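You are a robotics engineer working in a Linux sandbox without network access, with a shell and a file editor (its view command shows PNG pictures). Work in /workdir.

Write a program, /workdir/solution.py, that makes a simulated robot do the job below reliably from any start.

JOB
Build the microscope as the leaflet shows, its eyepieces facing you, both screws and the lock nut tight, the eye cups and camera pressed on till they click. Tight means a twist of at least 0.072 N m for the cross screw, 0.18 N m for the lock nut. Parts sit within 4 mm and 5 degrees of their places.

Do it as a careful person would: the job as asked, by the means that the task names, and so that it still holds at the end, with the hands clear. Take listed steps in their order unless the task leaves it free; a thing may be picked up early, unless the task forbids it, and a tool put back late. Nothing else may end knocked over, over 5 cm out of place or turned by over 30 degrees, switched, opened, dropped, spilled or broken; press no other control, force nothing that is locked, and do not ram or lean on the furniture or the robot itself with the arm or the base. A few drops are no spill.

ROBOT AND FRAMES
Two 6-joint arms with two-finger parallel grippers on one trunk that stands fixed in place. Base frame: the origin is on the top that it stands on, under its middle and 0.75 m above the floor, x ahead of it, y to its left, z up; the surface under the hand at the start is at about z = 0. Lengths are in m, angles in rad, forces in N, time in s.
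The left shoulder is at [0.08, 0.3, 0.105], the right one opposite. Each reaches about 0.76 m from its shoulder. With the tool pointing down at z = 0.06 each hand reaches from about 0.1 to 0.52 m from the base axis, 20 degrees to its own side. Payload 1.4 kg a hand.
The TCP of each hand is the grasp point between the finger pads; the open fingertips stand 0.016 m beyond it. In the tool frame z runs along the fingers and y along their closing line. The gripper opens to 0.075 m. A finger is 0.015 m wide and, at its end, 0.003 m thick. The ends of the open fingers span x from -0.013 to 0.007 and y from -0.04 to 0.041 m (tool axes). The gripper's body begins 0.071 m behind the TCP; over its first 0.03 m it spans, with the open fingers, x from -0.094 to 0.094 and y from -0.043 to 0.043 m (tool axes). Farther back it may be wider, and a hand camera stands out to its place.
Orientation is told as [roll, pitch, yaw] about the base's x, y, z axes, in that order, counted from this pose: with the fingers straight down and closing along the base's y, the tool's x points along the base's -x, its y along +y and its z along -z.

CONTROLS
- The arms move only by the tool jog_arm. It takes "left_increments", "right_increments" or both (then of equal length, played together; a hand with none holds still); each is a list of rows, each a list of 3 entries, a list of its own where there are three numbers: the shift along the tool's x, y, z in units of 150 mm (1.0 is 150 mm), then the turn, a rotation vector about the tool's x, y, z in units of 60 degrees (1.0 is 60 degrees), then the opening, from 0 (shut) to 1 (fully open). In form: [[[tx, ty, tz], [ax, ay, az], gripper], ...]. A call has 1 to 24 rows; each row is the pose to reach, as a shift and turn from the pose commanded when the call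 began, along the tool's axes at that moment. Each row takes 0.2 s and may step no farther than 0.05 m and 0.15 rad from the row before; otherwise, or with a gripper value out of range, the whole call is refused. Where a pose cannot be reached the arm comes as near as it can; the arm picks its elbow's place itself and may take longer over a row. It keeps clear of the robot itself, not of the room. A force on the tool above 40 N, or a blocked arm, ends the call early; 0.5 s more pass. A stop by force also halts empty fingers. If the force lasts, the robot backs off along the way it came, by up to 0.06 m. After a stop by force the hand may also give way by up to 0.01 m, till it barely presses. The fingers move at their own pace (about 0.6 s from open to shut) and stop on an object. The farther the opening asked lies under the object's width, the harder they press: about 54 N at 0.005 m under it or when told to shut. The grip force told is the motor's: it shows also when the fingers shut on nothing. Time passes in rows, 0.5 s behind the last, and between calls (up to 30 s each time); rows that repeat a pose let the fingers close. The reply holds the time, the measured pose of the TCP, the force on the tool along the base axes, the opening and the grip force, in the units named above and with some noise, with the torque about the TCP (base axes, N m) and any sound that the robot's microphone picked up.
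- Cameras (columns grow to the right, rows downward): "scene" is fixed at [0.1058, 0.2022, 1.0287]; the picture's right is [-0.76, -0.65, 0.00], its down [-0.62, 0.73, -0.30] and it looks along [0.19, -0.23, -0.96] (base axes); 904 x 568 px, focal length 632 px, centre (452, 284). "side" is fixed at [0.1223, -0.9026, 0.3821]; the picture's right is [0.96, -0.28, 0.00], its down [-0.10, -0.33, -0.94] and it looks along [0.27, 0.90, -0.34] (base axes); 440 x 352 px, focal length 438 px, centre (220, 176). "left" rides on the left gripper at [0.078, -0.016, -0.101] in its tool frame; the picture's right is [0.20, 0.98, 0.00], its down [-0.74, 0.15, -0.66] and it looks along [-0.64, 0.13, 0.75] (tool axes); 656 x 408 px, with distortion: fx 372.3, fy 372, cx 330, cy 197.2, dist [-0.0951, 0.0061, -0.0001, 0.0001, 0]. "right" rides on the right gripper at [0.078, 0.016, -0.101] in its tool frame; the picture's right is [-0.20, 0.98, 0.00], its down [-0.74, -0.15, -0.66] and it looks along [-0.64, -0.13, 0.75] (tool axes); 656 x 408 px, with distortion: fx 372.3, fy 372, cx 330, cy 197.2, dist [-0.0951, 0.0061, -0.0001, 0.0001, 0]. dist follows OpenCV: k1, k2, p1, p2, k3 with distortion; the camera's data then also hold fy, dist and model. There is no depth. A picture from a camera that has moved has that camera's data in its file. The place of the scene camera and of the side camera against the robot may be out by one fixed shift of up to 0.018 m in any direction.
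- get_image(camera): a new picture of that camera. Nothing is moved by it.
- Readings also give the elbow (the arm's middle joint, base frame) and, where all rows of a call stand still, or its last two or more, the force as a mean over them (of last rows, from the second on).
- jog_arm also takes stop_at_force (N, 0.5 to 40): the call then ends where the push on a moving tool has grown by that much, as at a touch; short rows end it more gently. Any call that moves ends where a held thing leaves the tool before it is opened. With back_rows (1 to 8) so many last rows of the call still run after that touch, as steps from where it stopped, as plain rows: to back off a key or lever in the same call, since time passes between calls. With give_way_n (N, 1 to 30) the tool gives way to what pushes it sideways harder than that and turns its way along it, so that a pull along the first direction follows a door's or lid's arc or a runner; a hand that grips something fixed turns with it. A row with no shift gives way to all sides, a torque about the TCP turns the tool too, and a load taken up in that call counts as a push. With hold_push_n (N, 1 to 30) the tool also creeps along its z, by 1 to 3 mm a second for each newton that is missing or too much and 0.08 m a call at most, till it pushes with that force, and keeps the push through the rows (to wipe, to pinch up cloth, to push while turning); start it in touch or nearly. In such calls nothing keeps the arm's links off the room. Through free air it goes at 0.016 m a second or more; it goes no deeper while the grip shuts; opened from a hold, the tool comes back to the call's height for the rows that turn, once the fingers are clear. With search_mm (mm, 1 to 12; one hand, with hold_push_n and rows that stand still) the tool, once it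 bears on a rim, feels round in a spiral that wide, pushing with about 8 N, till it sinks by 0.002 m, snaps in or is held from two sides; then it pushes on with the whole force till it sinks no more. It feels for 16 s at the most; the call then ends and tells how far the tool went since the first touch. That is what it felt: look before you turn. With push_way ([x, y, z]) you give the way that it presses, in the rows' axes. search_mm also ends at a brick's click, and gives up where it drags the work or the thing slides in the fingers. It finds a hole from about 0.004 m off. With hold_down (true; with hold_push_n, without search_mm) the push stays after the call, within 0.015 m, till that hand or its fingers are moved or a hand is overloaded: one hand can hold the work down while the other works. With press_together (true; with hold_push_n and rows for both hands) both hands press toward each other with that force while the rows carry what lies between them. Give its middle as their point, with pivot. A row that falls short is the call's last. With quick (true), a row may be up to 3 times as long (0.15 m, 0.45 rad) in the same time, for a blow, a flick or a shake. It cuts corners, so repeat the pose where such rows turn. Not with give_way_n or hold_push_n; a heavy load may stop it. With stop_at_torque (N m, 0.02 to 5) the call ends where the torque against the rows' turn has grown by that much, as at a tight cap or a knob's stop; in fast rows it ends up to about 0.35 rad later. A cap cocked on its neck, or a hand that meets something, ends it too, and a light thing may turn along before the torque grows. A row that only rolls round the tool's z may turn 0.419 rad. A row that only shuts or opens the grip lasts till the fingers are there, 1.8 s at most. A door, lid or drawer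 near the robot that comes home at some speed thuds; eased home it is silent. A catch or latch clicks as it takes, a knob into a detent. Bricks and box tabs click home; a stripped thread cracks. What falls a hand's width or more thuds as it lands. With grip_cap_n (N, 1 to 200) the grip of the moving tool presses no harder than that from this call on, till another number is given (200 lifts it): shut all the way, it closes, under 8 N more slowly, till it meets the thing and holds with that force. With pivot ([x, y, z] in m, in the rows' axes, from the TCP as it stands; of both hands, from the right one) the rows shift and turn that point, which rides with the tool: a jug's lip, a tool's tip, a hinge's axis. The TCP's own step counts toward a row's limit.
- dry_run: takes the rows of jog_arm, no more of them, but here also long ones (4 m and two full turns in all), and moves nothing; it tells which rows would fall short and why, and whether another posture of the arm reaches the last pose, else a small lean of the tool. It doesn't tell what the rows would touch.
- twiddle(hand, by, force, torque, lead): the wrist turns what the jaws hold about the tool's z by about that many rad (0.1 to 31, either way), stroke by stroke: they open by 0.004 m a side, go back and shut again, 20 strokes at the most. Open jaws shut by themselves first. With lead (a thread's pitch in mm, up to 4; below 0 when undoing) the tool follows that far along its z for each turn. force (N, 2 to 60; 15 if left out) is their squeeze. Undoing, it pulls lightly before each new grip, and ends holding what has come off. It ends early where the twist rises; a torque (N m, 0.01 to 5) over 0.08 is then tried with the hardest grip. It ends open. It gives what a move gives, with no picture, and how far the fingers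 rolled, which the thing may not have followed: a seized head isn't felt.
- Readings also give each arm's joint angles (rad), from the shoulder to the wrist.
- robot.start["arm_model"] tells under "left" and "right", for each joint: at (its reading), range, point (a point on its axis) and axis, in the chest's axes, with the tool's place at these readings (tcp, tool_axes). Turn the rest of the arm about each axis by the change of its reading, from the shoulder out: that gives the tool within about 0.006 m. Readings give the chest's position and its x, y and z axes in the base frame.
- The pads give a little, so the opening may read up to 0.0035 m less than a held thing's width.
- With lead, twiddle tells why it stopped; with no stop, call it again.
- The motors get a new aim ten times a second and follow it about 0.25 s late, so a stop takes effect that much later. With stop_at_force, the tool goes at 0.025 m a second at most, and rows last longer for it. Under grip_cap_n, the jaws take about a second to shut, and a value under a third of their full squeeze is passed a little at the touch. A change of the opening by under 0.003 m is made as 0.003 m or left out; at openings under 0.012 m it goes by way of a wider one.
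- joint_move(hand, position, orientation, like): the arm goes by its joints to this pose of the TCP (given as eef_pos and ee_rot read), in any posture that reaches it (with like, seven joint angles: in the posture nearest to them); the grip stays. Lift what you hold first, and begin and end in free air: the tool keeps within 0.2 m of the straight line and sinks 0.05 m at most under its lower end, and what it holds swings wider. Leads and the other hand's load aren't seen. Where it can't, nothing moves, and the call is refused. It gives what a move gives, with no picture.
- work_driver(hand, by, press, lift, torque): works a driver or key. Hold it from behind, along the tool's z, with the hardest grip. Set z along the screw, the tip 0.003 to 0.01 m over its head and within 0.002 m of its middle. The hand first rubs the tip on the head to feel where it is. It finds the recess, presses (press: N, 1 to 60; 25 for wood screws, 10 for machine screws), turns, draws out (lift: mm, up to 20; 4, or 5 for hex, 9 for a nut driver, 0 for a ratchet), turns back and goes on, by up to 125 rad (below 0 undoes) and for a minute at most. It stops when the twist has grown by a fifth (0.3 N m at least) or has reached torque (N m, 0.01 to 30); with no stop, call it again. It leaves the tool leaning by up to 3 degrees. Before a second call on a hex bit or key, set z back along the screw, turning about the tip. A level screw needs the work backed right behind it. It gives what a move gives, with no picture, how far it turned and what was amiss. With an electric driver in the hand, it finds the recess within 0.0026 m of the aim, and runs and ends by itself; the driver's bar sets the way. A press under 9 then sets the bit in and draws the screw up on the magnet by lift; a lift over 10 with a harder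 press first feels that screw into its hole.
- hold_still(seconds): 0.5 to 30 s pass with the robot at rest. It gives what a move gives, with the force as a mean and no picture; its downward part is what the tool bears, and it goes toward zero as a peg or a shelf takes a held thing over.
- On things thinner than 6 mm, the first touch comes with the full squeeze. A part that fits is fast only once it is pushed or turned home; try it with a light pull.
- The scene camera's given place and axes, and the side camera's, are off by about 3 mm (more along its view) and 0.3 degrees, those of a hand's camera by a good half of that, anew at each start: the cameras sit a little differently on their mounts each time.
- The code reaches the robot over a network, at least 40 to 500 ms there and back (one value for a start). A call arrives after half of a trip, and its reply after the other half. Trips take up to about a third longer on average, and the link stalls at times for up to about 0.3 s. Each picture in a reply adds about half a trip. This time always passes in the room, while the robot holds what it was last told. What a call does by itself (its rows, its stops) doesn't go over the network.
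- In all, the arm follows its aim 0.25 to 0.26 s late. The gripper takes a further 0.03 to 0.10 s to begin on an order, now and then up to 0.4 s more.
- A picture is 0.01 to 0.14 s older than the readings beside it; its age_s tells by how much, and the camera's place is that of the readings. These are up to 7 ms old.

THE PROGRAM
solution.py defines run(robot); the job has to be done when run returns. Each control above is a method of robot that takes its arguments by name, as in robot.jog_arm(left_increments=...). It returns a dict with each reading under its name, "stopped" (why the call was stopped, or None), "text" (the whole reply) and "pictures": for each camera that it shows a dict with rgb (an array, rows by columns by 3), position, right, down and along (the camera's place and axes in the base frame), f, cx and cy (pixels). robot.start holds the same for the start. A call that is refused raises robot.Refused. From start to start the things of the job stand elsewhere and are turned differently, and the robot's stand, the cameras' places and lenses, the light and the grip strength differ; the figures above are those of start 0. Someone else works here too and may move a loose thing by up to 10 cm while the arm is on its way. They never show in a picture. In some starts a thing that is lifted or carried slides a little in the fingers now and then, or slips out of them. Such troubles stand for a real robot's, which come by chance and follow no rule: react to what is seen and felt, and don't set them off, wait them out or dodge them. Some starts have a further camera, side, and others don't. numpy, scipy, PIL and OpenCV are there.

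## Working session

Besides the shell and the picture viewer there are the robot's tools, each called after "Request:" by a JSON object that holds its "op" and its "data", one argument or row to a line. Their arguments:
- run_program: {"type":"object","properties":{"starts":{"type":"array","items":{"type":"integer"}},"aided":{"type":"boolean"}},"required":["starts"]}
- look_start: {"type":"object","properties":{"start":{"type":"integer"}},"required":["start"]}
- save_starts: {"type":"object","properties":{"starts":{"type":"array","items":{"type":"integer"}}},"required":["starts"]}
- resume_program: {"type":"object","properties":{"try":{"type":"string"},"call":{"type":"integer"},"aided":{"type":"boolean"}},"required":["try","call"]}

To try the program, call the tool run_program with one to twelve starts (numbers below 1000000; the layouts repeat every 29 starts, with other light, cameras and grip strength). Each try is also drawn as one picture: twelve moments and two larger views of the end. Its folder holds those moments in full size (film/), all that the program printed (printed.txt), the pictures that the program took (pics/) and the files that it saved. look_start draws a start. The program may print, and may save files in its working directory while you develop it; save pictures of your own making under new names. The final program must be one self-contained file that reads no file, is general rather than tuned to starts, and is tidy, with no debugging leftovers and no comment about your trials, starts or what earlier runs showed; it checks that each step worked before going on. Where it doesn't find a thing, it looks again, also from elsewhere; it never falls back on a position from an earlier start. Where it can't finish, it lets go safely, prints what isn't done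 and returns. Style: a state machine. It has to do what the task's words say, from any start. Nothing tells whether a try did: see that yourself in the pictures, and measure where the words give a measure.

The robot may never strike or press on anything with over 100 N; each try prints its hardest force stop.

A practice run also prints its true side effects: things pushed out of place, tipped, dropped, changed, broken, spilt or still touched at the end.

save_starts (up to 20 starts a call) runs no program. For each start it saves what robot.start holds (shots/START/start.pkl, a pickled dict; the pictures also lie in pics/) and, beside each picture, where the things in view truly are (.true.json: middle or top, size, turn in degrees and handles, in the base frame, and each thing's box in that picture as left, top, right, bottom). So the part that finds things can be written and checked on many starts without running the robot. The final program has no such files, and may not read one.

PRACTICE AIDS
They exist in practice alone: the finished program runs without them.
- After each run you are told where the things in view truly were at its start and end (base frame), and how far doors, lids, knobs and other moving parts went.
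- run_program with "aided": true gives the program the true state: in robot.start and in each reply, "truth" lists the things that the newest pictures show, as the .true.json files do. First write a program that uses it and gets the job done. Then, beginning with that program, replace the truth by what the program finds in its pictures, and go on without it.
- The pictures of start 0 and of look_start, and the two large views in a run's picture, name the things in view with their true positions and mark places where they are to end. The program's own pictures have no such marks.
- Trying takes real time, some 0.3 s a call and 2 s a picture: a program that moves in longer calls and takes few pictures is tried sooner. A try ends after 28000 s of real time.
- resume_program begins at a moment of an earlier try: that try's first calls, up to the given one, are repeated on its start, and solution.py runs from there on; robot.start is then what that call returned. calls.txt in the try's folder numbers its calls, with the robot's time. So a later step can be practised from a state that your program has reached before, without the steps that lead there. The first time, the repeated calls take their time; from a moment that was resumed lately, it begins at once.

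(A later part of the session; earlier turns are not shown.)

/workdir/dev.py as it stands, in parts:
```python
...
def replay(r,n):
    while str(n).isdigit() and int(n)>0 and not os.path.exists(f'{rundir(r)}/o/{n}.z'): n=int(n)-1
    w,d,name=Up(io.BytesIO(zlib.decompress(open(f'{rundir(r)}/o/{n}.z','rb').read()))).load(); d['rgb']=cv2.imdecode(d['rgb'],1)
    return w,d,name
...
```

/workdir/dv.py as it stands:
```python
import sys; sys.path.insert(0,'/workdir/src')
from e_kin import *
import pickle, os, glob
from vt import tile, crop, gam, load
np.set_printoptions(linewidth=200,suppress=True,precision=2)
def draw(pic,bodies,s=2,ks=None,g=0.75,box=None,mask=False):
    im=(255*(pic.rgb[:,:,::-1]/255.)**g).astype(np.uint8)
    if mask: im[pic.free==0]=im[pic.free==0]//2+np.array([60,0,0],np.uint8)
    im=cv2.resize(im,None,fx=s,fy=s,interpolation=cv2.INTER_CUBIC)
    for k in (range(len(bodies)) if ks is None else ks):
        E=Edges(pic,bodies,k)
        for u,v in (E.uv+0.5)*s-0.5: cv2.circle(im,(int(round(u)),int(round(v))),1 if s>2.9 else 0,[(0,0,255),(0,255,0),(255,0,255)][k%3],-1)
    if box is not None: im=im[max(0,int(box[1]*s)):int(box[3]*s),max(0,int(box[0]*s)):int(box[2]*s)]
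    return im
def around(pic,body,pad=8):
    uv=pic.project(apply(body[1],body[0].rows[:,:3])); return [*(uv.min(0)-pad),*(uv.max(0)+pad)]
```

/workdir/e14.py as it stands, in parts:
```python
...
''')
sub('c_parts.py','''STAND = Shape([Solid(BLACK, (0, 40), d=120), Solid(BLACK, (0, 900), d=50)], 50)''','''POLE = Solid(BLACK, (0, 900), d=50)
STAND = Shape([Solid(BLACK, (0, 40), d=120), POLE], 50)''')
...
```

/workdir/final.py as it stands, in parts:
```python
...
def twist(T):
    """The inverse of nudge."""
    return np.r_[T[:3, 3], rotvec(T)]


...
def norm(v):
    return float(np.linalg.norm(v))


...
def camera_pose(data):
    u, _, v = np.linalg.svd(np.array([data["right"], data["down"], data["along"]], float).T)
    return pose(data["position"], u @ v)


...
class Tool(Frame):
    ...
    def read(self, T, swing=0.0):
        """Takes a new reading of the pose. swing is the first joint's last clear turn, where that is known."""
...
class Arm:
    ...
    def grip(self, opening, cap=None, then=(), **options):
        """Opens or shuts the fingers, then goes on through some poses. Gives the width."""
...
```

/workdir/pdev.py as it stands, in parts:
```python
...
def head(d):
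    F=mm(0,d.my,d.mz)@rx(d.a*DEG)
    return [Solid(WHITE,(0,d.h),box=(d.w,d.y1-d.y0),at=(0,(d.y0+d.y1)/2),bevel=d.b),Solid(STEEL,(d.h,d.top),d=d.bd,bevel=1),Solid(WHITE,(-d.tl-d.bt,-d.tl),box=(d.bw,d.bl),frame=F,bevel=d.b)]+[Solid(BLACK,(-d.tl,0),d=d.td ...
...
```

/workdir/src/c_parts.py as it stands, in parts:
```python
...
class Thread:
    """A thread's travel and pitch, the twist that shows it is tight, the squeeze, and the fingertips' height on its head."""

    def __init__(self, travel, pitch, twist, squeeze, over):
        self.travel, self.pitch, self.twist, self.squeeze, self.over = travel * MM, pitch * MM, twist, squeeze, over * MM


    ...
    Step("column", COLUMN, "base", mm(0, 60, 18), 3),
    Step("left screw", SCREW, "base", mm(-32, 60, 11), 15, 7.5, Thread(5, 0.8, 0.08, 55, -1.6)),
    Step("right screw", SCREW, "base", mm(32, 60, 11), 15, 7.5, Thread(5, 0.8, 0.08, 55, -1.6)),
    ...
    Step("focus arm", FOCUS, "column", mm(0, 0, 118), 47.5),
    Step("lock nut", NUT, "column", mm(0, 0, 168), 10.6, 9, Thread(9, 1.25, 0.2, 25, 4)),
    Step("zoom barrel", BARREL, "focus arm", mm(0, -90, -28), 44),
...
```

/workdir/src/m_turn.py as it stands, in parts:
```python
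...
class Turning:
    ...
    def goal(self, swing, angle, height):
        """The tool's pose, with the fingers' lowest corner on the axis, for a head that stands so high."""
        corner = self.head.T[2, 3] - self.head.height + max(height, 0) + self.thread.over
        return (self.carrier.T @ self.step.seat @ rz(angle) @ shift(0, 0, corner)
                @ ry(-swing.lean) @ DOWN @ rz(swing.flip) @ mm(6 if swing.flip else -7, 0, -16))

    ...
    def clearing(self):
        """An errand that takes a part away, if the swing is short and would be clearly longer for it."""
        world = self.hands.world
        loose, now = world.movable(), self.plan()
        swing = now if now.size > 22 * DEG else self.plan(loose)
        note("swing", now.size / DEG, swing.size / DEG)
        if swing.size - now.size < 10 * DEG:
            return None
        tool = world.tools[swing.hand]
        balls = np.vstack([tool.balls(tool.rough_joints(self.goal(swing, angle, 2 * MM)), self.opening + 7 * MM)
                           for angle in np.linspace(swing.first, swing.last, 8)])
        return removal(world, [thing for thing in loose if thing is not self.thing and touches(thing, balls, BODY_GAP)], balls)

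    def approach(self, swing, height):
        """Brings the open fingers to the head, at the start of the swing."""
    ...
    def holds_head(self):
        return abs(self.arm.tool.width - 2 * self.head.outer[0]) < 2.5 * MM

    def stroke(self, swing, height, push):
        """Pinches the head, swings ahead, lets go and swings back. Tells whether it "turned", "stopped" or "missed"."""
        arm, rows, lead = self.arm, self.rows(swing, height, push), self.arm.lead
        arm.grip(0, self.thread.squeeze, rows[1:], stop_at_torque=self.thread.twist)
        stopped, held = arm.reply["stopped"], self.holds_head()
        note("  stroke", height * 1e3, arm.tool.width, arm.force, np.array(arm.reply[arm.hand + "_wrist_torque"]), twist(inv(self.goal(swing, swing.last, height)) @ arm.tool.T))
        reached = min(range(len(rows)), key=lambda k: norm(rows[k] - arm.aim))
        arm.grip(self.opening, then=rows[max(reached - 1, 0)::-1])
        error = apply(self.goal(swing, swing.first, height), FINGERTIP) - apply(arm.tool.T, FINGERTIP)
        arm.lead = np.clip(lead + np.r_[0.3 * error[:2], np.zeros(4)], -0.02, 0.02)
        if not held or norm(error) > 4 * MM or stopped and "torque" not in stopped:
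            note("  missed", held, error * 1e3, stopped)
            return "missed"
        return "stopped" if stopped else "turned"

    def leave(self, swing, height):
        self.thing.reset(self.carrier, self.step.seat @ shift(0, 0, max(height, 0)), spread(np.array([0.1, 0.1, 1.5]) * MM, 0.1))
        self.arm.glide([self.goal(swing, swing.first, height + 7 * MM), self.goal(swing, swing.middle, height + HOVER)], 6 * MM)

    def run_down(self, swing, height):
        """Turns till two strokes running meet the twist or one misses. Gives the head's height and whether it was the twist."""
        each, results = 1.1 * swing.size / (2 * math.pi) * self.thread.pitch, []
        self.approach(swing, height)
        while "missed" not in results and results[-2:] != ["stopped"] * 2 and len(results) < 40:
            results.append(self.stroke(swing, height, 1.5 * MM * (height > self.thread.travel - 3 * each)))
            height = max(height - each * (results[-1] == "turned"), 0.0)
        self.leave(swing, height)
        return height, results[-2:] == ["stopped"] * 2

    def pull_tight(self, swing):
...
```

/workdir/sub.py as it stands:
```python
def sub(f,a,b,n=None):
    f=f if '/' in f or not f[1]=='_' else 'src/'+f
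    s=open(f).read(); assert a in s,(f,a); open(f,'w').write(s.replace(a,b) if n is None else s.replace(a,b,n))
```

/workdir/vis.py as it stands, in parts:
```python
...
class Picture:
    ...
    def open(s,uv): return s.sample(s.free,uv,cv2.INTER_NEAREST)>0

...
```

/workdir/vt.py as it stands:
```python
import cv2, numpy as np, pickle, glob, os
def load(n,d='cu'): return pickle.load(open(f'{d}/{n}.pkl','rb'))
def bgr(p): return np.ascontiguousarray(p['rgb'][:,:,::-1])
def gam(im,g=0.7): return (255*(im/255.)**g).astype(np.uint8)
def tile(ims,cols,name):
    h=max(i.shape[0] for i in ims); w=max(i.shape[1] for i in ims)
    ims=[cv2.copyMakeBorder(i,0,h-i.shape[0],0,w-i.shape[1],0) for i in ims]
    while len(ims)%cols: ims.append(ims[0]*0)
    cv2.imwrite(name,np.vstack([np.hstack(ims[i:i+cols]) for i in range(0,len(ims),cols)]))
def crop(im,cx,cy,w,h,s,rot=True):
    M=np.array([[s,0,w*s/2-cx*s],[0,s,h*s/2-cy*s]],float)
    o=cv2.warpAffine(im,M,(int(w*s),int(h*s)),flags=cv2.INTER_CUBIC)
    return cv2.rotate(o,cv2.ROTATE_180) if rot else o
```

```bash
cd /workdir && cat src/j_arm.py
```

```text
from i_plan import *
# ---------------------------------------------------------------------------------------------
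# Moving an arm. Goals are true poses of the tool; what is sent is in terms of its readings.

FULL = 75 * MM


class Trouble(Exception):
    """Something has not gone as planned."""

    weight = 1


class Stuck(Trouble):
    """No way to go on is found among the things as they are believed to stand."""

    weight = 4


class Lost(Trouble):
    """A thing is not where it was believed to be."""

    def __init__(self, thing):
        super().__init__("the %s is not in its place" % thing.kind.name)
        self.thing = thing


class Arm:
    def __init__(self, robot, world, hand):
        self.robot, self.world, self.hand, self.tool = robot, world, hand, world.tools[hand]
        self.aim = self.told = told_pose(robot.start, hand)
        self.opening, self.cap, self.reply, self.holding = FULL, 200, robot.start, 0.0
        self.lead, self.camera_offsets, self.grasp = np.zeros(6), [], None
        self.read_picture(robot.start["pictures"][hand])

    def read_picture(self, data):
        """A picture's camera data are a newer reading of the pose, with a small fixed offset."""
        T = camera_pose(data) @ inv(MOUNT[self.hand])
        self.camera_offsets.append(T[:3, 3] - told_pose(self.reply, self.hand)[:3, 3])
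        self.told = pose(-np.median(self.camera_offsets, 0)) @ T
        self.tool.read(self.told)

    @property
    def held(self):
        return next((thing for thing in self.world.known() if thing.parent is self.tool), None)

    @property
    def force(self):
        return np.array(self.reply[self.hand + "_wrist_force"])

    def play(self, goals, **options):
        """Sends poses as rows, and tells whether all of them were played."""
        poses = [self.aim]
        for T in goals:
            x = twist(inv(poses[-1]) @ T)
            n = int(max(norm(x[:3]) / 0.045, norm(x[3:]) / 0.14)) + 1
            poses += [poses[-1] @ nudge(x * (i + 1) / n) for i in range(n)]
        for k in range(1, len(poses), 20):
            steps = [twist(inv(self.aim) @ T) for T in poses[k:k + 20]]
            rows = [[(x[:3] / 0.15).tolist(), (x[3:] / (60 * DEG)).tolist(), self.opening / FULL] for x in steps]
            self.reply = self.robot.jog_arm(**{self.hand + "_increments": rows}, **options)
            azimuths = np.array([wrist_azimuth(self.hand, T) for T in poses[k:k + 20]])
            swings = [a for a in azimuths[-1] - azimuths if abs(a) > 0.6 * DEG]
            self.aim, self.told = poses[k:k + 20][-1], told_pose(self.reply, self.hand)
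            self.tool.read(self.told, swings[-1] if swings else 0.0)
            self.tool.width = self.reply[self.hand + "_gripper_width"]
            self.world.listen(self.reply)
            if self.held and self.tool.width < self.holding - 4 * MM:
                self.aim = self.told
                raise Lost(self.held)
            if self.reply["stopped"] or "out of reach" in self.reply["text"] or "would meet" in self.reply["text"]:
                self.aim = self.told
                return False
        return True

    def joints_for(self, T):
        q = self.tool.joints_for(T)
        if joint_room(q) < -0.03:
            raise Trouble("the %s arm does not reach" % self.hand)
        return q

    def command(self, T, push=None):
        """The pose to ask for so that the tool truly comes to T, and there pushes with the fingertips if it is to."""
        q = self.joints_for(T)
        X = forward(self.hand, q if push is None else np.clip(q + self.tool.leading(q, FINGERTIP, push), JOINT_LOW, JOINT_HIGH))
        return pose(X[:3, 3] + self.lead[:3], rotation(self.lead[3:]) @ X[:3, :3])

    def glide(self, goals, pace=0.01, **options):
        """Goes along straight lines through the goals, by pace metres a row."""
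        poses = []
        for start, T in zip([self.tool.T] + goals, goals):
            x = twist(inv(start) @ T)
            n = int(max(norm(x[:3]) / pace, norm(x[3:]) / min(10 * pace, 0.12))) + 1
            poses += [self.command(between(start, T, (k + 1) / n)) for k in range(n)]
        return self.play(poses, **options)

    def settle(self, T, tolerance, point=(0, 0, 0), axis=UP):
        """Creeps to T till a point of the tool is within tolerance of its place there, and less nearly along an axis.

        Small shifts come out more exactly than turns do, so the tool is turned only where it has to be.
        Where something holds it up, it doesn't push on."""
        tries = []
        for _ in range(8):
            q, place = self.joints_for(T), apply(self.told, point)
            X = forward(self.hand, q)
            error, turn = apply(X, point) - place, rotvec(X[:3, :3] @ self.told[:3, :3].T)
            turn = 0.8 * turn * (norm(turn) > 0.5 * DEG + 5 * tolerance)
            if norm(error - 0.5 * axis * (axis @ error)) < tolerance and not turn.any() or norm(self.aim[:3, 3] - X[:3, 3]) > 0.025:
                break
            tries.append((norm(error), self.aim))
            if len(tries) > 2 and 1 * MM < tries[-1][0] > 0.6 * tries[-3][0]:
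                note("   held up", error * 1000)
                self.play([tries[-3][1]])
                break
            swing = wrist_azimuth(self.hand, pose(error) @ self.told) - self.tool.q[0]
            q[0] += (self.tool.slack + math.copysign(Tool.PLAY, swing)) * (abs(swing) > 0.04 * DEG)
            if not self.play([pose(apply(forward(self.hand, q), point) - place) @ about(place, nudge(np.r_[0, 0, 0, turn])) @ self.aim]):
                break
        self.keep_aim(T)

    def keep_aim(self, T):
        """Takes the present command as the one that brings the tool to T."""
        X = forward(self.hand, self.joints_for(T))
        self.lead = np.r_[self.aim[:3, 3] - X[:3, 3], rotvec(self.aim[:3, :3] @ X[:3, :3].T)]

    def travel(self, q, opening=None, floor=0.0):
        """Goes to these joint readings on a path that is clear of everything."""
        held = self.held
        space = Space(self.world, self.hand, [(t.shape, t.T) for t in self.world.known() if t is not held], floor=floor)
        if held:
            path = space.path(self.tool.q, q, self.tool.width, apply(held.local, held.kind.skin))
        else:
            self.opening = self.opening if opening is None else opening
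            path = space.path(self.tool.q, q, max(self.opening, self.tool.width))
        if path is None:
            self.world.refused.append((self.hand, q))
            raise Trouble("the %s arm finds no free path" % self.hand)
        poses, start = [], inverse(self.hand, self.aim)
        for a, b in zip([self.tool.q if start is None else start] + path, path):
            poses += joint_rows(self.hand, a, b)
        self.lead = np.zeros(6)
        if not self.play(poses) and np.abs(self.tool.q - q).max() > 0.06:
            self.world.refused.append((self.hand, q))
            raise Trouble("the %s arm was stopped on its way" % self.hand)
        self.aim = between(self.aim, self.told, 0.25)

    def grip(self, opening, cap=None, then=(), **options):
        """Opens or shuts the fingers, then goes on through some poses. Gives the width."""
        self.opening = opening
        if cap is not None and cap != self.cap:
            self.cap = options["grip_cap_n"] = cap
        self.play([self.aim, *then], **options)
        return self.tool.width


def joint_rows(hand, a, b):
    """Tool poses along a line of joint angles, with a gentle start and end."""
    frames = [forward(hand, a + (b - a) * s) for s in np.linspace(0, 1, 13)]
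    steps = np.array([twist(inv(A) @ B) for A, B in zip(frames, frames[1:])])
    rows = 12 * max(np.linalg.norm(steps[:, :3], axis=1).max() / 0.04, np.linalg.norm(steps[:, 3:], axis=1).max() / 0.125)
    speeds = np.r_[0.25, 0.6, np.ones(max(math.ceil(rows - 1.7), 0)), 0.55, 0.22, 0.08] if rows > 0.35 else np.ones(1)
    return [forward(hand, a + (b - a) * s) for s in np.cumsum(speeds) / speeds.sum()]
```

```bash
cd /workdir && cp -r src /tmp/src_ctx13 && python3 - <<'EOF'
from sub import sub
sub('c_parts.py','''    """A thread's travel and pitch, the twist that shows it is tight, the squeeze, and the fingertips' height on its head."""

    def __init__(self, travel, pitch, twist, squeeze, over):
        self.travel, self.pitch, self.twist, self.squeeze, self.over = travel * MM, pitch * MM, twist, squeeze, over * MM
''','''    """A thread's travel in its turns, the twist that shows it is tight, the squeeze, and the fingertips' height on its head."""

    TURNS = 6

    def __init__(self, travel, twist, squeeze, over):
        self.travel, self.twist, self.squeeze, self.over = travel * MM, twist, squeeze, over * MM

    def advance(self, angle):
        """How far the head goes down when the hand swings by an angle, of which the pads lose a little."""
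        return self.travel * max(angle - 1 * DEG, 0) / (2 * math.pi * self.TURNS)
''')
s=open('src/c_parts.py').read().replace('Thread(5, 0.8, 0.08','Thread(5, 0.08').replace('Thread(9, 1.25, 0.2','Thread(9, 0.2'); open('src/c_parts.py','w').write(s)
sub('m_turn.py','''    def stroke(self, swing, height, push):
        """Pinches the head, swings ahead, lets go and swings back. Tells whether it "turned", "stopped" or "missed"."""
        arm, rows, lead = self.arm, self.rows(swing, height, push), self.arm.lead
        arm.grip(0, self.thread.squeeze, rows[1:], stop_at_torque=self.thread.twist)
        stopped, held = arm.reply["stopped"], self.holds_head()
''','''    def stroke(self, swing, height):
        """Pinches the head, swings ahead, lets go and swings back. Gives the angle swung, or None if the head was missed.

        The first strokes push the thread home. The twist is heeded only from the last one on, since side loads show in it too."""
        arm, each, lead = self.arm, self.thread.advance(swing.size), self.arm.lead
        rows = self.rows(swing, height, 1.5 * MM * (height > self.thread.travel - 3 * each))
        arm.grip(0, self.thread.squeeze, rows[1:], **{"stop_at_torque": self.thread.twist} if height < each else {})
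        stopped, held = arm.reply["stopped"], self.holds_head()
        angle = norm(twist(inv(self.goal(swing, swing.first, height)) @ arm.tool.T)[3:]) if stopped else swing.size
''')
sub('m_turn.py','''            return "missed"
        return "stopped" if stopped else "turned"
''','''            return None
        return angle
''')
sub('m_turn.py','''        """Turns till two strokes running meet the twist or one misses. Gives the head's height and whether it was the twist."""
        each, results = 1.1 * swing.size / (2 * math.pi) * self.thread.pitch, []
        self.approach(swing, height)
        while "missed" not in results and results[-2:] != ["stopped"] * 2 and len(results) < 40:
            results.append(self.stroke(swing, height, 1.5 * MM * (height > self.thread.travel - 3 * each)))
            height = max(height - each * (results[-1] == "turned"), 0.0)
        self.leave(swing, height)
        return height, results[-2:] == ["stopped"] * 2
''','''        """Turns till two strokes running are cut short or one misses. Gives the head's height and whether it was the former."""
        self.approach(swing, height)
        short = 0
        for _ in range(40):
            angle = self.stroke(swing, height)
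            if angle is None:
                break
            height, short = max(height - self.thread.advance(angle), 0.0), (short + 1) * (angle < 0.7 * swing.size)
            if short == 2:
                break
        self.leave(swing, height)
        return height, short == 2
''')
EOF
./lg.sh 66 170 24 440 560 | head -50
```

```text
443 grip zoom barrel 0.057 [0.2 -0.0 0.5|0.0 0.2 -0.1]
446 load zoom barrel [0.0 0.0 -0.7|0.0 0.1 -0.0]
448 put zoom barrel [-1.0 -1.0 0.6|-0.0 0.3 0.0]
452 == right screw next=plan t=1014 cpu=61
452 == right screw next=fetch t=1014 cpu=61
452 swing 40 40
452 errand right screw long spacer False r c0.4 l39 w36 h2 z64 r c0.5 l39 w36 h30 z64 [0.53 0.1]
465 grip long spacer 0.035 [0.5 -0.1 -0.2|0.1 0.2 -0.1]
468 load long spacer [-1.1 -0.0 0.7|0.0 -0.6 -0.2]
469 put long spacer [1.1 3.1 -0.5|0.9 -0.4 0.1]
473 == right screw next=plan t=1056 cpu=67
473 == right screw next=fetch t=1056 cpu=67
473 swing 40 40
473 errand right screw screw False r c0.9 l64 w9 h-11 z19 r c0.6 l64 w9 h-0 z19 [0.4 -0.06]
475 TROUBLE the screw is not in its place
525 == right screw next=plan t=1198 cpu=90
525 == right screw next=fetch t=1198 cpu=90
525 swing 40 40
525 errand right screw screw False r c2.7 l10 w19 h75^ z11 r c2.7 l10 w19 h61 z11 [0.415 -0.355]
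535 grip screw 0.018 [0.5 0.2 -0.2|0.1 -0.0 0.0]
539 load screw [-0.7 -0.1 0.1|0.0 -0.1 -0.0]
540 put screw [0.4 -0.4 1.0|0.3 0.1 -0.1]
544 == right screw next=plan t=1241 cpu=95
544 == right screw next=fetch t=1241 cpu=95
544 errand right screw screw True r c0.8 l45 w9 h-30 z23 r c2.3 l45 w9 h90^ z23 b1.4 [0.43 -0.218]
555 grip screw 0.0077 [0.1 0.9 0.2|0.1 0.1 -0.2]
559 load screw 0 [-0.1 -0.0 -0.2|-0.0 -0.1 0.0]
```

View /workdir/runs/066_start24/film.png

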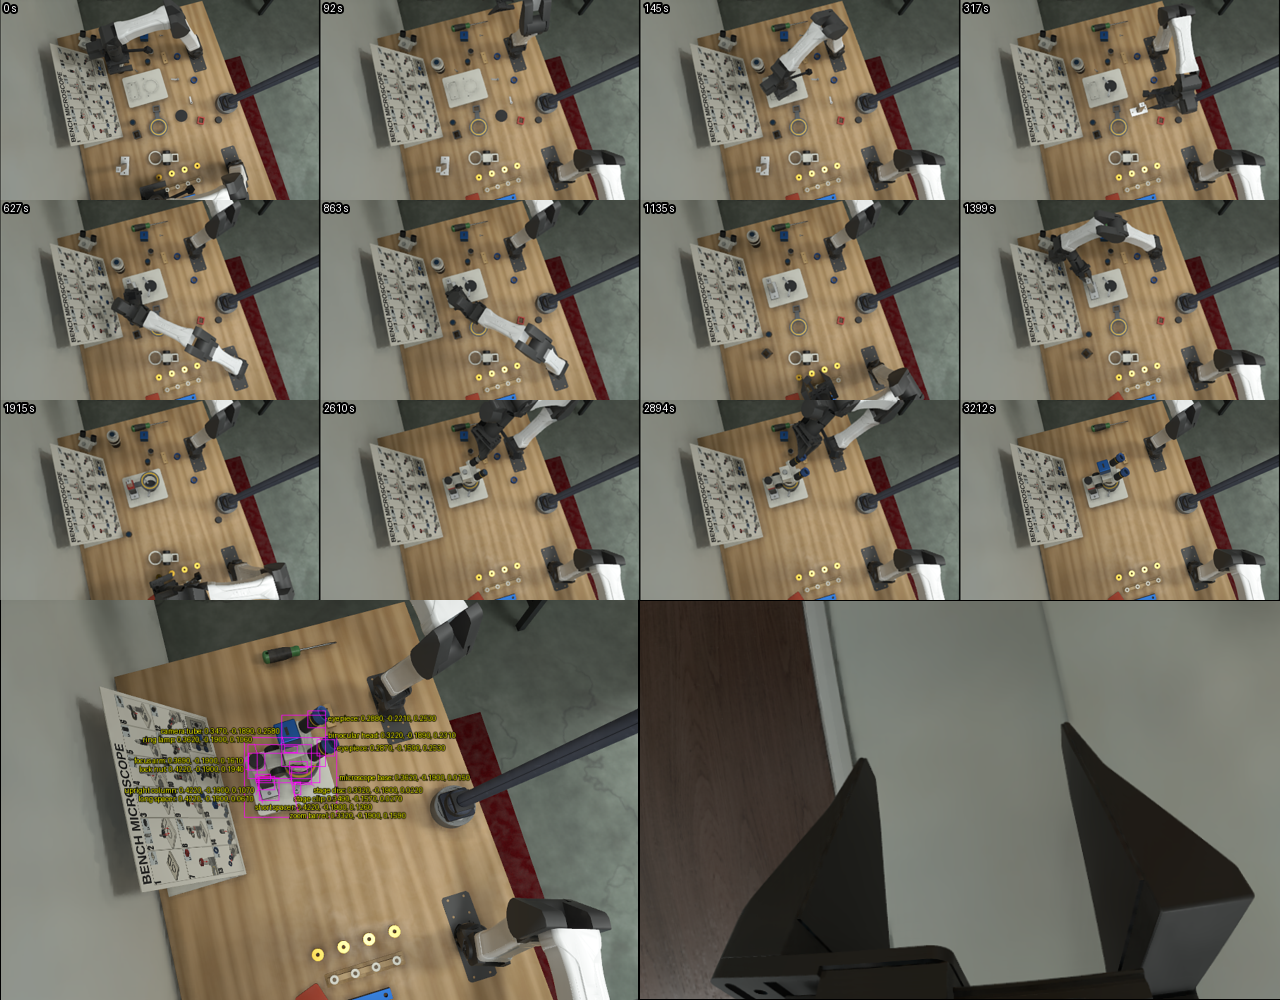

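```bash
cd /workdir && ls runs/066_start24/film/ && python3 - <<'EOF'
import cv2,glob,numpy as np
fs=sorted(glob.glob('runs/066_start24/film/*s.png'))
ims=[cv2.imread(f) for f in fs]; print(ims[0].shape)
a=cv2.cvtColor(ims[0],cv2.COLOR_BGR2GRAY)
t=a[330:400,175:260]
for f,im in zip(fs,ims):
    g=cv2.cvtColor(im,cv2.COLOR_BGR2GRAY)
    if g.shape!=a.shape: continue
    r=cv2.matchTemplate(g,t,cv2.TM_CCOEFF_NORMED); _,m,_,p=cv2.minMaxLoc(r); print(f[-14:],round(m,2),p)
EOF
grep -n -i "leaflet" runs/066_start24/log.txt | head; grep -n -i "leaflet" src/*.py | cut -c1-170
```

```text
00_0s.png
01_92s.png
02_145s.png
03_317s.png
04_627s.png
05_863s.png
06_1135s.png
07_1399s.png
08_1915s.png
09_2610s.png
10_2894s.png
11_3212s.png
(400, 640, 3)
film/00_0s.png 1.0 (175, 330)
ilm/01_92s.png 0.88 (175, 330)
lm/02_145s.png 0.88 (175, 330)
lm/03_317s.png 0.64 (171, 306)
lm/04_627s.png 0.5 (275, 255)
lm/05_863s.png 0.47 (553, 176)
m/06_1135s.png 0.7 (175, 330)
m/07_1399s.png 0.6 (173, 319)
m/08_1915s.png 0.7 (174, 323)
m/09_2610s.png 0.64 (171, 306)
m/10_2894s.png 0.64 (171, 305)
m/11_3212s.png 0.64 (170, 303)
2:0    leaflet 0.94 1.855 [0.536 -0.197] 0.519
3:0    leaflet 0.7624 1.162 [0.542 -0.198] 0.3461
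25:0    leaflet 0.5883 0 [0.488 -0.515] 8
33:0    leaflet 0.764 0 [0.559 0.576] 0
37:5    leaflet 0.7243 0 [0.584 -0.179] 8
42:8    leaflet 0.467 0 [0.583 -0.192] 0
59:10    leaflet 0 0 [0.464 -0.649] -8
67:15    leaflet 0.3774 0 [0.488 0.0613] 8
73:17    leaflet 0.4108 0 [0.512 0.181] 8
77:19    leaflet 0.4379 0 [0.571 -0.204] 0
src/c_parts.py:126:LEAFLET = Kind("leaflet", [Solid(PAPER, (0, 297), box=(2, 420), frame=ry(30 * DEG)),
src/g_world.py:142:        self.things = [Thing(self.belief, kind) for kind in [BASE, *(step.kind for step in STEPS), BLOCK, LEAFLET, LEAFLET]]
src/g_world.py:268:        amounts = {t: self.fit(view, t).amount * (3 if t.kind is BASE else 1) for t in view.amount if t.kind is not LEAFLET}
src/h_find.py:31:                self.picture.cover(apply(T, solid.corners), 6 if shape is LEAFLET.shape else 3, self.open)
src/h_find.py:89:        votes, least = self.maps[labels, v, u] * self.open[v, u], 0.3 if shape is LEAFLET.shape else 0.75
src/h_find.py:214:                guesses = [self.guess(LEAFLET, (0.6, y, 0), 0.06, LEAFLET.rests, (-8, 0, 8)) for y in np.arange(-0.6, 0.7, 0.12)]
src/h_find.py:216:                worth, T = self.confirm(LEAFLET, T, 8 * MM, 3) if score > 0.5 else (0, T)
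src/h_find.py:217:                note("   leaflet", score, worth, T[:2, 3], yaw_of(T) / DEG)
```

```bash
cd /workdir && python3 - <<'EOF'
import cv2,glob,numpy as np
fs=sorted(glob.glob('runs/066_start24/film/*s.png'))
ims=[cv2.imread(f) for f in fs]
out=np.hstack([cv2.resize(ims[k][50:330,60:300],None,fx=1.3,fy=1.3) for k in (1,3,6,11)])
cv2.imwrite('v/b.png',out)
a=cv2.cvtColor(ims[1],cv2.COLOR_BGR2GRAY)
t=a[200:285,115:180]
for f,im in zip(fs,ims):
    g=cv2.cvtColor(im,cv2.COLOR_BGR2GRAY)
    r=cv2.matchTemplate(g,t,cv2.TM_CCOEFF_NORMED); _,m,_,p=cv2.minMaxLoc(r); print(f[-12:],round(m,2),p,end=' | ')
EOF
sed -n 120,128p src/c_parts.py; sed -n 195,232p src/h_find.py
```

```text
lm/00_0s.png 0.96 (115, 200) | m/01_92s.png 1.0 (115, 200) | /02_145s.png 1.0 (115, 200) | /03_317s.png 1.0 (115, 200) | /04_627s.png 1.0 (115, 200) | /05_863s.png 1.0 (115, 200) | 06_1135s.png 1.0 (115, 200) | 07_1399s.png 1.0 (115, 200) | 08_1915s.png 1.0 (115, 200) | 09_2610s.png 1.0 (115, 200) | 10_2894s.png 1.0 (115, 200) | 11_3212s.png 0.96 (115, 200) | CAMERA = Kind("camera", [
    Solid(BLUE, (8, 44.5), box=(40.6, 40.6), bevel=2), Solid(BLACK, (0, 8), d=30, bevel=0.5),
    Solid(BLACK, (43, 44.6), box=(15.8, 5.7), weight=2, ends=(1,))], 2, 0.05,
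    pinch((0, 0, 30), (0, 90), 40) + pinch((0, 0, 36), (0, 90), 40, 0.1, leans=(51, 57, 61)))

BLOCK = Kind("wooden block", [Solid(PINE, (0, 11.3), box=(64, 24), bevel=0.4), *dots(11.3, 4.9, 18)], 2)
LEAFLET = Kind("leaflet", [Solid(PAPER, (0, 297), box=(2, 420), frame=ry(30 * DEG)),
                           Solid(PAPER, (0, 1.5), box=(150, 420), at=(80, 0), weight=0)], 1, step=6)
POLE = Solid(BLACK, (0, 900), d=50)
                self.adopt(thing, T, best)
            thing.grain, thing.worth = min(thing.grain, self.grain(thing)), max(thing.worth, worth)
        self.explain()

    def has_rival(self, middle, worth):
        """Whether the patch at a place in the picture is taken for one of the missing things, which matches it better."""
        patches = [patch for patch in self.patches() if norm(patch[0] - middle) < 0.7 * patch[1]]
        return any(self.identify(*patch, False, worth + 0.15) for patch in patches[:1])

    def run(self, fallen=False):
        """Looks for the things that aren't known. With fallen, also for such as lie on their sides."""
        if self.maps is None:
            return
        for thing in list(self.view.quality):
            unsure = self.view.lacks(thing) or fallen and thing.worth < SURE
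            if thing.loose and self.grain(thing) < (2 if unsure else 0.7) * thing.grain:
                self.review(thing)
        for thing in self.world.things[-2:]:
            if not thing.known:
                guesses = [self.guess(LEAFLET, (0.6, y, 0), 0.06, LEAFLET.rests, (-8, 0, 8)) for y in np.arange(-0.6, 0.7, 0.12)]
                score, T = max(guesses, key=lambda g: g[0])
                worth, T = self.confirm(LEAFLET, T, 8 * MM, 3) if score > 0.5 else (0, T)
                note("   leaflet", score, worth, T[:2, 3], yaw_of(T) / DEG)
                if worth < 1.2:
                    break
                self.adopt(thing, T, worth)
        tried, patches = [], self.patches()
        while patches:
            middle, width, scale, votes = patches.pop(0)
            if all(norm(np.r_[middle, 2 * width] - other) > 0.25 * width for other in tried):
                tried.append(np.r_[middle, 2 * width])
                if self.identify(middle, width, scale, votes, fallen):
                    patches = self.patches()
        self.strangers = [self.on_table(middle[None])[0] for middle, width, scale, _ in self.patches() if 5 * MM < width * scale < 0.1]
        self.chart()

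    def identify(self, middle, width, scale, votes, fallen, least=0.0):
        """Tells whether a patch is one of the things that aren't known."""
```

View /workdir/v/b.png

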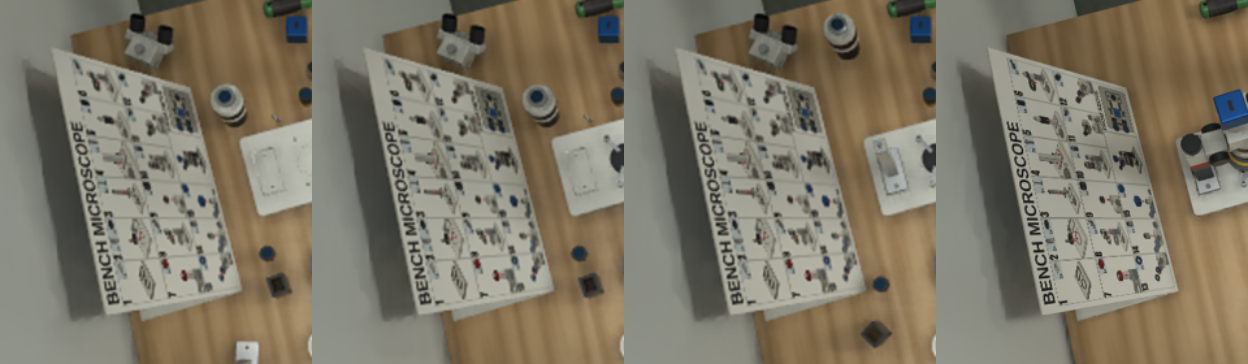

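```bash
cd /workdir && ls runs/066_start24/pics | head -30 | tr '\n' ' '; ls runs/066_start24/pics | wc -l; python3 - <<'EOF'
import json,glob
for s in range(29):
    names=set()
    for f in glob.glob(f'/workdir/shots/{s}/pics/*.true.json'):
        d=json.load(open(f))
        for t in (d if isinstance(d,list) else d.get('things',[])): 
            if 'leaf' in t['name']: names.add((t['name'],tuple(t.get('middle',t.get('top',[])))))
    if names: print(s,names)
EOF
sed -n '/def survey/,/def vouches/p' src/k_hands.py
```

```text
000_left.json 000_left.png 000_right.json 000_right.png 000_scene.json 000_scene.png 000_side.json 000_side.png 007_scene.json 007_scene.png 011_left.json 011_left.png 014_left.json 014_left.png 021_right.json 021_right.png 024_right.json 024_right.png 026_right.json 026_right.png 032_left.json 032_left.png 039_right.json 039_right.png 042_right.json 042_right.png 044_right.json 044_right.png 047_scene.json 047_scene.png 700
    def survey(self):
        """Looks over the whole table."""
        for camera in ("scene", *HANDS):
            search = Search(self.world, self.world.follow(self.world.view(self.robot.start["pictures"][camera], camera)))
            search.run()
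        for hand, arm in self.arms.items():
            arm.play(joint_rows(hand, arm.tool.q, arm.tool.q - (0, 0.4, 0, 0, 0, 0)))
            self.park(hand)
        self.search("scene")
        self.find([self.world.base], np.array([0.35, -0.3]))
        self.look_round()

    def look_round(self):
        for point in self.lookouts():
            self.search_at(point, 0.3)
        self.find(self.world.things[:-3], self.world.base.T[:2, 3])

    def lookouts(self):
        base = self.world.base
        return np.clip(LOOKOUTS + (0, base.T[1, 3] if base.known else -0.25), -0.75, 0.6)

    def find(self, things, near):
        """Searches round a place, then wherever something unnamed lies, from new sides till the things are found."""
        for distance, slant in ((0.26, (0, 0)), (0.2, (0.5, -0.4)), (0.24, (0.3, 0.7))):
            if all(thing.known for thing in things):
                return
            strangers, seen = self.search_at(near, distance, slant, True), [near]
            if not all(thing.known for thing in things):
                self.park_both()
                strangers += self.search("scene", True) + [thing.T[:3, 3] for thing in self.world.doubtful()]
            while not all(thing.known for thing in things):
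                places = [(norm(p[:2] - near) + cost, p[:2]) for group, cost in ((strangers, 0), (self.lookouts(), 0.3)) for p in group
                          if min(norm(p[:2] - other) for other in seen) > 0.07 and -0.02 < p[0] < 0.7]
                if not places:
                    break
                seen.append(min(places, key=lambda place: place[0])[1])
                strangers += self.search_at(seen[-1], distance, slant, True)

    def forget(self, thing):
        """Takes a thing to be somewhere on the table near where it was. A hand that had it opens."""
        arm = next((arm for arm in self.arms.values() if arm.held is thing), None)
        thing.attach(None)
        self.world.doubt_in(thing)
        if arm:
            arm.tool.load = 0.0
            arm.grip(min(arm.holding + 7 * MM, FULL))

    def examine(self, thing, step, skipped=0):
        """Looks at a fitted part till it has been seen well, first from where the hand is unless that is skipped. Tells how well.

        The height of a shallow part shows only from the side."""
        middle, carrier, best = apply(thing.T, thing.shape.centre), thing.parent, 0.0
        hand = max(HANDS, key=lambda hand: norm(self.arms[hand].tool.q - PARK[hand]))
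        for other in (thing, carrier):
            other.loosen(other.spin() / 4)
        wishes = (None, lambda ray: abs(ray[2] + (0.7 if step.spins else 0.3)), lambda ray: abs(ray[2] + 0.8) + abs(ray[1] - 0.4),
                  lambda ray: abs(ray[2] + 0.5) + abs(ray[1] + 0.6))
        for k, wish in list(enumerate(wishes))[skipped:]:
            view = self.inspect(middle, wish) if wish else self.look(hand)
            if k and carrier.spins and not view.shows(thing) and not view.shows(carrier):
                self.world.seek(view, carrier, [carrier.local @ rz(angle * DEG) for angle in range(0, 360, 10)], carrier.spin())
            if k and not view.shows(thing):
                poses = [step.seat @ shift(0, 0, z) @ rz(angle * DEG) for z in np.arange(0, step.depth + 5 * MM, 8 * MM)
                         for angle in (range(0, 360 // thing.kind.folds, 12) if step.spins else (0,))]
                self.world.seek(view, thing, poses, thing.nudged())
            best = max(best, view.quality.get(thing, 0.0))
            note("result", view.quality.get(thing), view.amount.get(thing), step.offset(thing), np.sqrt(np.diag(thing.doubt(thing.parent))))
            if view.shows(thing) and (k or step.depth > 5 * MM):
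                break
        if best < 0.3:
            raise Lost(thing)
        return best

    def finds_in_seat(self, thing, step, carrier):
        """Whether a part that was lost over its seat has dropped into it."""
        step.place(thing, carrier)
        with contextlib.suppress(Lost):
            if self.examine(thing, step, 1) > 0.6:
                return True
        self.forget(thing)
        return False

    def vouches(self, view, thing):
```

```bash
cd /workdir && sed -n '/^    def search(/,/def survey/p' src/k_hands.py; grep -n "LOOKOUTS =" src/*.py; sed -n 20,80p runs/066_start24/log.txt | grep -v -e patch -e review | cut -c1-120 | head -30; ls runs/066_start24/o | sort -n | head -16 | tr '\n' ' '; ls runs/066_start24/o | sort -n | awk '$1+0>=473 && $1+0<=526' | tr '\n' ' '
```

```text
    def search(self, camera, fallen=False):
        search = Search(self.world, self.look(camera))
        search.run(fallen)
        return search.strangers

    def search_at(self, point, distance, slant=(0, 0), fallen=False):
        """Searches round a point of the table with a hand's camera. Gives the places of what it can't name."""
        floor, sight = self.world.unknown_height(), unit(np.r_[slant, -1.0])
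        for hand in HANDS if point[1] < 0.08 else HANDS[::-1]:
            q = self.viewpoint(hand, np.r_[point[:2], 0], distance + np.arange(4) * 0.05, lambda ray: angle_between(ray, sight), floor)
            if q is not None:
                self.use(hand).travel(q, FULL, floor)
                return self.search(hand, fallen)
        return []

    def survey(self):
src/k_hands.py:8:LOOKOUTS = np.array([(0.5, 0.3), (0.2, 0.3), (0.18, 0.1), (0.45, 0.1), (0.47, -0.12), (0.17, -0.1), (0.18, -0.29), (0.48, -0.3)])
0   look base:258/0.93
0    leaflet 0.5883 0 [0.488 -0.515] 8
0   look arm:196/0.67 colum:124/0.79
0    leaflet 0.764 0 [0.559 0.576] 0
5   look base:203/0.79 lamp:200/0.80 barre:140/0.95 arm:137/0.96 colum:86/0.96 block:61/0.91 disc:47/0.99 cup:45/0.94 cu
5    leaflet 0.7243 0 [0.584 -0.179] 8
8   look lamp:274/0.82 arm:219/0.80 colum:120/0.83 space:86/0.76 eyepi:13/0.77
8    leaflet 0.467 0 [0.583 -0.192] 0
10   look base:85/0.83 cup:98/0.77 lamp:84/0.71 disc:79/0.96 space:74/0.81 clip:48/0.84 nut:45/0.90 clip:44/0.87
10    leaflet 0 0 [0.464 -0.649] -8
15   look base:140/0.81 disc:79/0.94 clip:54/0.95 clip:50/0.87 cup:9/0.91
15    leaflet 0.3774 0 [0.488 0.0613] 8
17   look base:344/0.79 lamp:147/0.66 eyepi:88/0.73 disc:38/0.97 clip:32/0.84 cup:8/0.98 barre:7/0.85
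17    leaflet 0.4108 0 [0.512 0.181] 8
19   look base:454/0.90 barre:193/0.83 head:165/0.71 clip:44/0.92 cup:40/0.74 block:12/0.69 screw:7/0.83
19    leaflet 0.4379 0 [0.571 -0.204] 0
23   look base:117/0.88 block:126/0.81 cup:118/0.82 cup:109/0.90 clip:74/0.91 eyepi:35/0.69 head:36/0.75 clip:29/0.92 sc
left.z right.z scene.z 5.z 8.z 10.z 15.z 17.z 19.z 23.z 28.z 30.z 32.z 34.z 37.z 39.z 473.z 475.z 477.z 480.z 483.z 485.z 487.z 489.z 491.z 496.z 498.z 500.z 502.z 504.z 506.z 508.z 510.z 513.z 515.z 518.z 522.z 525.z 
```

```bash
cd /workdir && cat ov.py | head -30; cat src/h_space.py
```

```text
# ov.py RUN n1 n2 ... [-r raw] [-b before] [-c x,y,w,h] [-s scale] [-k kindname]: tile overlays
from dev import *
from vt import tile,gam
a=sys.argv[1:]; c=None; s=1.0; kn=None
if '-c' in a: c=list(map(int,a[a.index('-c')+1].split(',')))
if '-s' in a: s=float(a[a.index('-s')+1])
if '-k' in a: kn=a[a.index('-k')+1]
ns=[x for i,x in enumerate(a[1:],1) if x.isdigit() and a[i-1] not in('-s',)]; ims=[]
for n in ns:
    w,d,name=replay(a[0],n); v=w.view(d,name)
    if '-b' not in a: w.follow(v); print(n,brief(v))
    back=inv(v.camera.T); vis=[t for t in w.known() if v.picture.may_show(apply(back@t.T,t.shape.centre),t.shape.radius)]
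    bodies=[(t.shape,back@t.T) for t in vis]; S=max(s,2)
    im=dv.draw(v.picture,bodies,S,ks=[] if '-r' in a else range(len(vis)),g=0.7)
    if kn:
        t=min((t for t in vis if kn in t.kind.name),key=lambda t:norm(apply(back@t.T,t.shape.centre))); uv=v.picture.project(apply(back@t.T,t.shape.centre)); W,H_=(c or [0,0,160,160])[2:]
        cc=[int(max(0,uv[0]-W/2)),int(max(0,uv[1]-H_/2)),W,H_]
    else: cc=c
    if cc: im=im[int(S*cc[1]):int(S*(cc[1]+cc[3])),int(S*cc[0]):int(S*(cc[0]+cc[2]))]
    im=cv2.resize(im,None,fx=s/S,fy=s/S,interpolation=cv2.INTER_AREA); cv2.putText(im,n,(3,14),0,.5,(255,255,255)); ims.append(im)
tile(ims,min(len(ims),max(1,1400//ims[0].shape[1])),'v/a.png')
from h_find import *
# ---------------------------------------------------------------------------------------------
# Keeping clear of things, and paths round them.

FAR, ROOMY = 0.03, 0.014
OPEN_HAND = {hand: hand_balls(hand, 75 * MM) for hand in HANDS}
PARK = {"right": np.array([-1.2, -0.3, 1.6, 1.0, 0, 0]), "left": np.array([1.2, -0.3, 1.6, 1.0, 0, 0])}


class Space:
    """What one arm has to keep clear of: the table up to a floor, these (shape, pose) pairs and the other arm.

    The robot keeps clear of itself in any case, so the room that it asks for may be reckoned with some lenience."""

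    def __init__(self, world, hand, bodies, parked=False, floor=0.0, lenience=0.0):
        self.tool, other = world.tools[hand], world.tools[OTHER[hand]]
        self.table, self.floor, self.rng, self.lenience = world.table, floor, world.rng, lenience
        frames = other.frames(PARK[other.hand] if parked else other.q)
        self.other = np.vstack([arm_balls(frames), [*apply(frames[5], (-0.02, 0, -0.07)), 0.11]])
        self.bodies = [(shape, inv(T)) for shape, T in [*bodies, *ROBOT]]
        self.centres = np.array([apply(inv(back), shape.centre) for shape, back in self.bodies])
        self.radii = np.array([shape.radius for shape, _ in self.bodies])

    def distances(self, balls, count=None):
        """How far each ball is from the first count bodies, up to FAR."""
        P, r = balls[:, :3], balls[:, 3]
        d = np.minimum(self.table.distances(P) - r, FAR)
        middle = (P.min(0) + P.max(0)) / 2
        reach = (np.linalg.norm(P - middle, axis=1) + r).max() + FAR
        for k in np.flatnonzero((np.linalg.norm(self.centres - middle, axis=1) < self.radii + reach)[:count]):
            shape, back = self.bodies[k]
            outside = np.maximum(np.abs(apply(back, P) - shape.centre) - (shape.high - shape.centre), 0)
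            j = np.flatnonzero(np.sqrt((outside * outside).sum(1)) - r < d)
            if len(j):
                d[j] = np.minimum(d[j], shape.distance(apply(back, P[j])) - r[j])
        for *centre, radius in self.other[np.linalg.norm(self.other[:, :3] - middle, axis=1) < self.other[:, 3] + reach]:
            d = np.minimum(d, np.linalg.norm(P - centre, axis=1) - r - radius - 0.01)
        return d

    def from_feet(self, q, place):
        """The robot keeps its hand out of a zone round each arm's foot. It goes by its readings and reckons with open fingers."""
        foot = ROOT["left" if place[1] > 0 else "right"] * (1, 1, 0)
        if norm(place - foot) > 0.32:
            return FAR
        balls = moved(forward(self.tool.hand, q), OPEN_HAND[self.tool.hand])
        return (FOOT_ZONE.distance(balls[:, :3] - foot) - balls[:, 3]).min()

    def gaps(self, q, opening, load=None, T=None):
        """The clearance of the fingers with their load, that of the rest of the arm, and the height over the floor."""
        frames = self.tool.frames(q)
        balls = hand_balls(self.tool.hand, opening)
        if load is not None:
            balls = np.vstack([np.c_[load, np.zeros(len(load))], balls])
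        T = frames[5] if T is None else T
        balls = moved(T, balls)
        d, n = self.distances(balls), len(PALM[self.tool.hand])
        arm = arm_balls(frames)
        hand = moved(frames[5], PALM[self.tool.hand][-7:])
        own = np.linalg.norm(hand[:, None, :3] - arm[:8, :3], axis=2) - hand[:, 3:] - arm[:8, 3] + 0.01
        stretch = frames[0][:3, 0] @ (frames[4][:3, 3] - frames[0][:3, 3]) - 0.04
        pole = (np.hypot(arm[2:, 0], arm[2:, 1]) - arm[2:, 3]).min() - POLE.outer[0]
        robot = min(own.min(), pole + self.lenience, self.from_feet(q, T[:3, 3])) + self.lenience
        body = min(d[-n:].min(), self.distances(arm[2:], -len(ROBOT)).min(), stretch, robot)
        return d[:-n].min(), body, (balls[:, 2] - balls[:, 3]).min() - self.floor

    def retreat(self, q, opening, load):
        """Joint steps along the shortest straight way out of a tight place. The tool tilts where a joint is at its end."""
        T, gaps = forward(self.tool.hand, q), np.array(self.gaps(q, opening, load))
        low, high, found = np.minimum(q, JOINT_LOW + 0.05), np.maximum(q, JOINT_HIGH - 0.05), []
        for way in (-T[:3, 2], unit(UP - T[:3, 2]), UP, unit(-T[:3, 2] * (1, 1, 0))) if gaps[:2].min() < ROOMY else ():
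            steps = [q]
            while len(steps) < 15:
                p, X = steps[-1], pose(way * 0.012 * len(steps)) @ T
                for _ in range(3):
                    J, error = joint_motions(self.tool.hand, p), twist(inv(forward(self.tool.hand, p)) @ X)
                    scale = np.array([1, 1, 1, 0.05, 0.05, 0.05])
                    step = np.linalg.lstsq(J * scale[:, None], error * scale, rcond=None)[0]
                    J[:, (p + step < low) | (p + step > high)] = 0
                    p = p + np.linalg.lstsq(J * scale[:, None], error * scale, rcond=None)[0]
                now = np.array(self.gaps(p, opening, load))
                if (now < np.minimum(gaps - 1.5 * MM, ROOMY)).any() or np.abs(p - steps[-1]).max() > 0.15 or joint_room(p) < 0:
                    break
                steps.append(p)
                if now[:2].min() > ROOMY:
                    found.append(steps[1:])
                    break
        return min(found, key=len, default=[])

    def path(self, start, goal, opening, load=None):
        """Joint waypoints from start to goal, or None."""
        direct = self.route(start, goal, opening, load, 0)
        if direct:
            return direct
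        first, last = ([q] + self.retreat(q, opening, load) for q in (start, goal))
        middle = self.route(first[-1], last[-1], opening, load, 600)
        return middle and first[1:] + middle + last[-2::-1]

    def route(self, start, goal, opening, load, attempts):
        """Grows random trees from both ends till they meet. The room asked for grows with the distance from the ends."""
        ends = np.array([start, goal])
        tight = np.array([self.gaps(q, opening, load) for q in ends]) - 0.5 * MM

        def free(q):
            away = np.abs(ends - q).max(1, keepdims=True)
            return (self.gaps(q, opening, load) >= np.minimum(tight + 0.04 * away, ROOMY).min(0)).all()

        def joined(a, b):
            n = int(np.abs(b - a) @ (0.5, 0.5, 0.4, 0.25, 0.2, 0.13) / 0.012) + 1
            return all(free(a + (b - a) * (k + 1) / n) for k in sorted(range(n), key=lambda k: -((k + 1) & -(k + 1))))

        if joined(start, goal):
            return [goal]
        rng, trees = self.rng, ([(start, None)], [(goal, None)])
        for attempt in range(attempts):
            side = attempt % 2
            here, there = (tree[rng.integers(len(tree))][0] for tree in (trees[side], trees[1 - side]))
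            aim = here + (there - here) * rng.uniform(0, 0.7)
            aim = aim + rng.normal((0, -0.15, -0.1, -0.1, 0, 0), 0.08 + attempt / 400)
            aim, tips = np.clip(aim, JOINT_LOW + 0.08, JOINT_HIGH - 0.08), []
            for tree in (trees[side], trees[1 - side]):
                node = min(tree, key=lambda node: norm(node[0] - aim))
                if not joined(node[0], aim):
                    break
                tips.append((aim, node))
                tree.append(tips[-1])
            if len(tips) == 2:
                first, second = (chain(tip) for tip in tips[::1 - 2 * side])
                points = first[::-1] + second[1:]
                kept = [0]
                while kept[-1] < len(points) - 1:
                    i = kept[-1]
                    kept.append(next(j for j in range(len(points) - 1, i, -1) if j == i + 1 or joined(points[i], points[j])))
                return [points[i] for i in kept[1:]]
        return None


def chain(node):
    return [node[0]] + (chain(node[1]) if node[1] else [])
```

```bash
cd /workdir && python3 - <<'EOF'
from dev import *
from vt import tile
ims=[]
for n in ('left',5,8,10,480,485,487,489,491):
    w,d,name=replay('66_24',n); im=cv2.cvtColor(np.asarray(d['rgb']),cv2.COLOR_RGB2BGR); im=cv2.resize(im,(440,275)); cv2.putText(im,f'{n} {name}',(3,14),0,.5,(0,255,255)); ims.append(im)
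    print(n,name,np.round(d['position'],2),[np.round(t.T[:2,3],2) for t in w.things[-2:] if t.known])
tile(ims,3,'v/b.png')
EOF
```

```text
left left [0.32 0.28 0.23] [array([ 0.54, -0.2 ])]
5 scene [0.37 0.11 1.07] [array([ 0.54, -0.2 ])]
8 left [0.48 0.14 0.29] [array([ 0.54, -0.2 ])]
10 left [0.21 0.15 0.3 ] [array([ 0.54, -0.2 ])]
480 scene [0.37 0.11 1.07] [array([ 0.54, -0.2 ])]
485 right [ 0.41 -0.    0.25] [array([ 0.54, -0.2 ])]
487 right [ 0.38 -0.11  0.34] [array([ 0.54, -0.2 ])]
489 right [ 0.27 -0.04  0.24] [array([ 0.54, -0.2 ])]
491 right [ 0.52 -0.03  0.32] [array([ 0.54, -0.2 ])]
```

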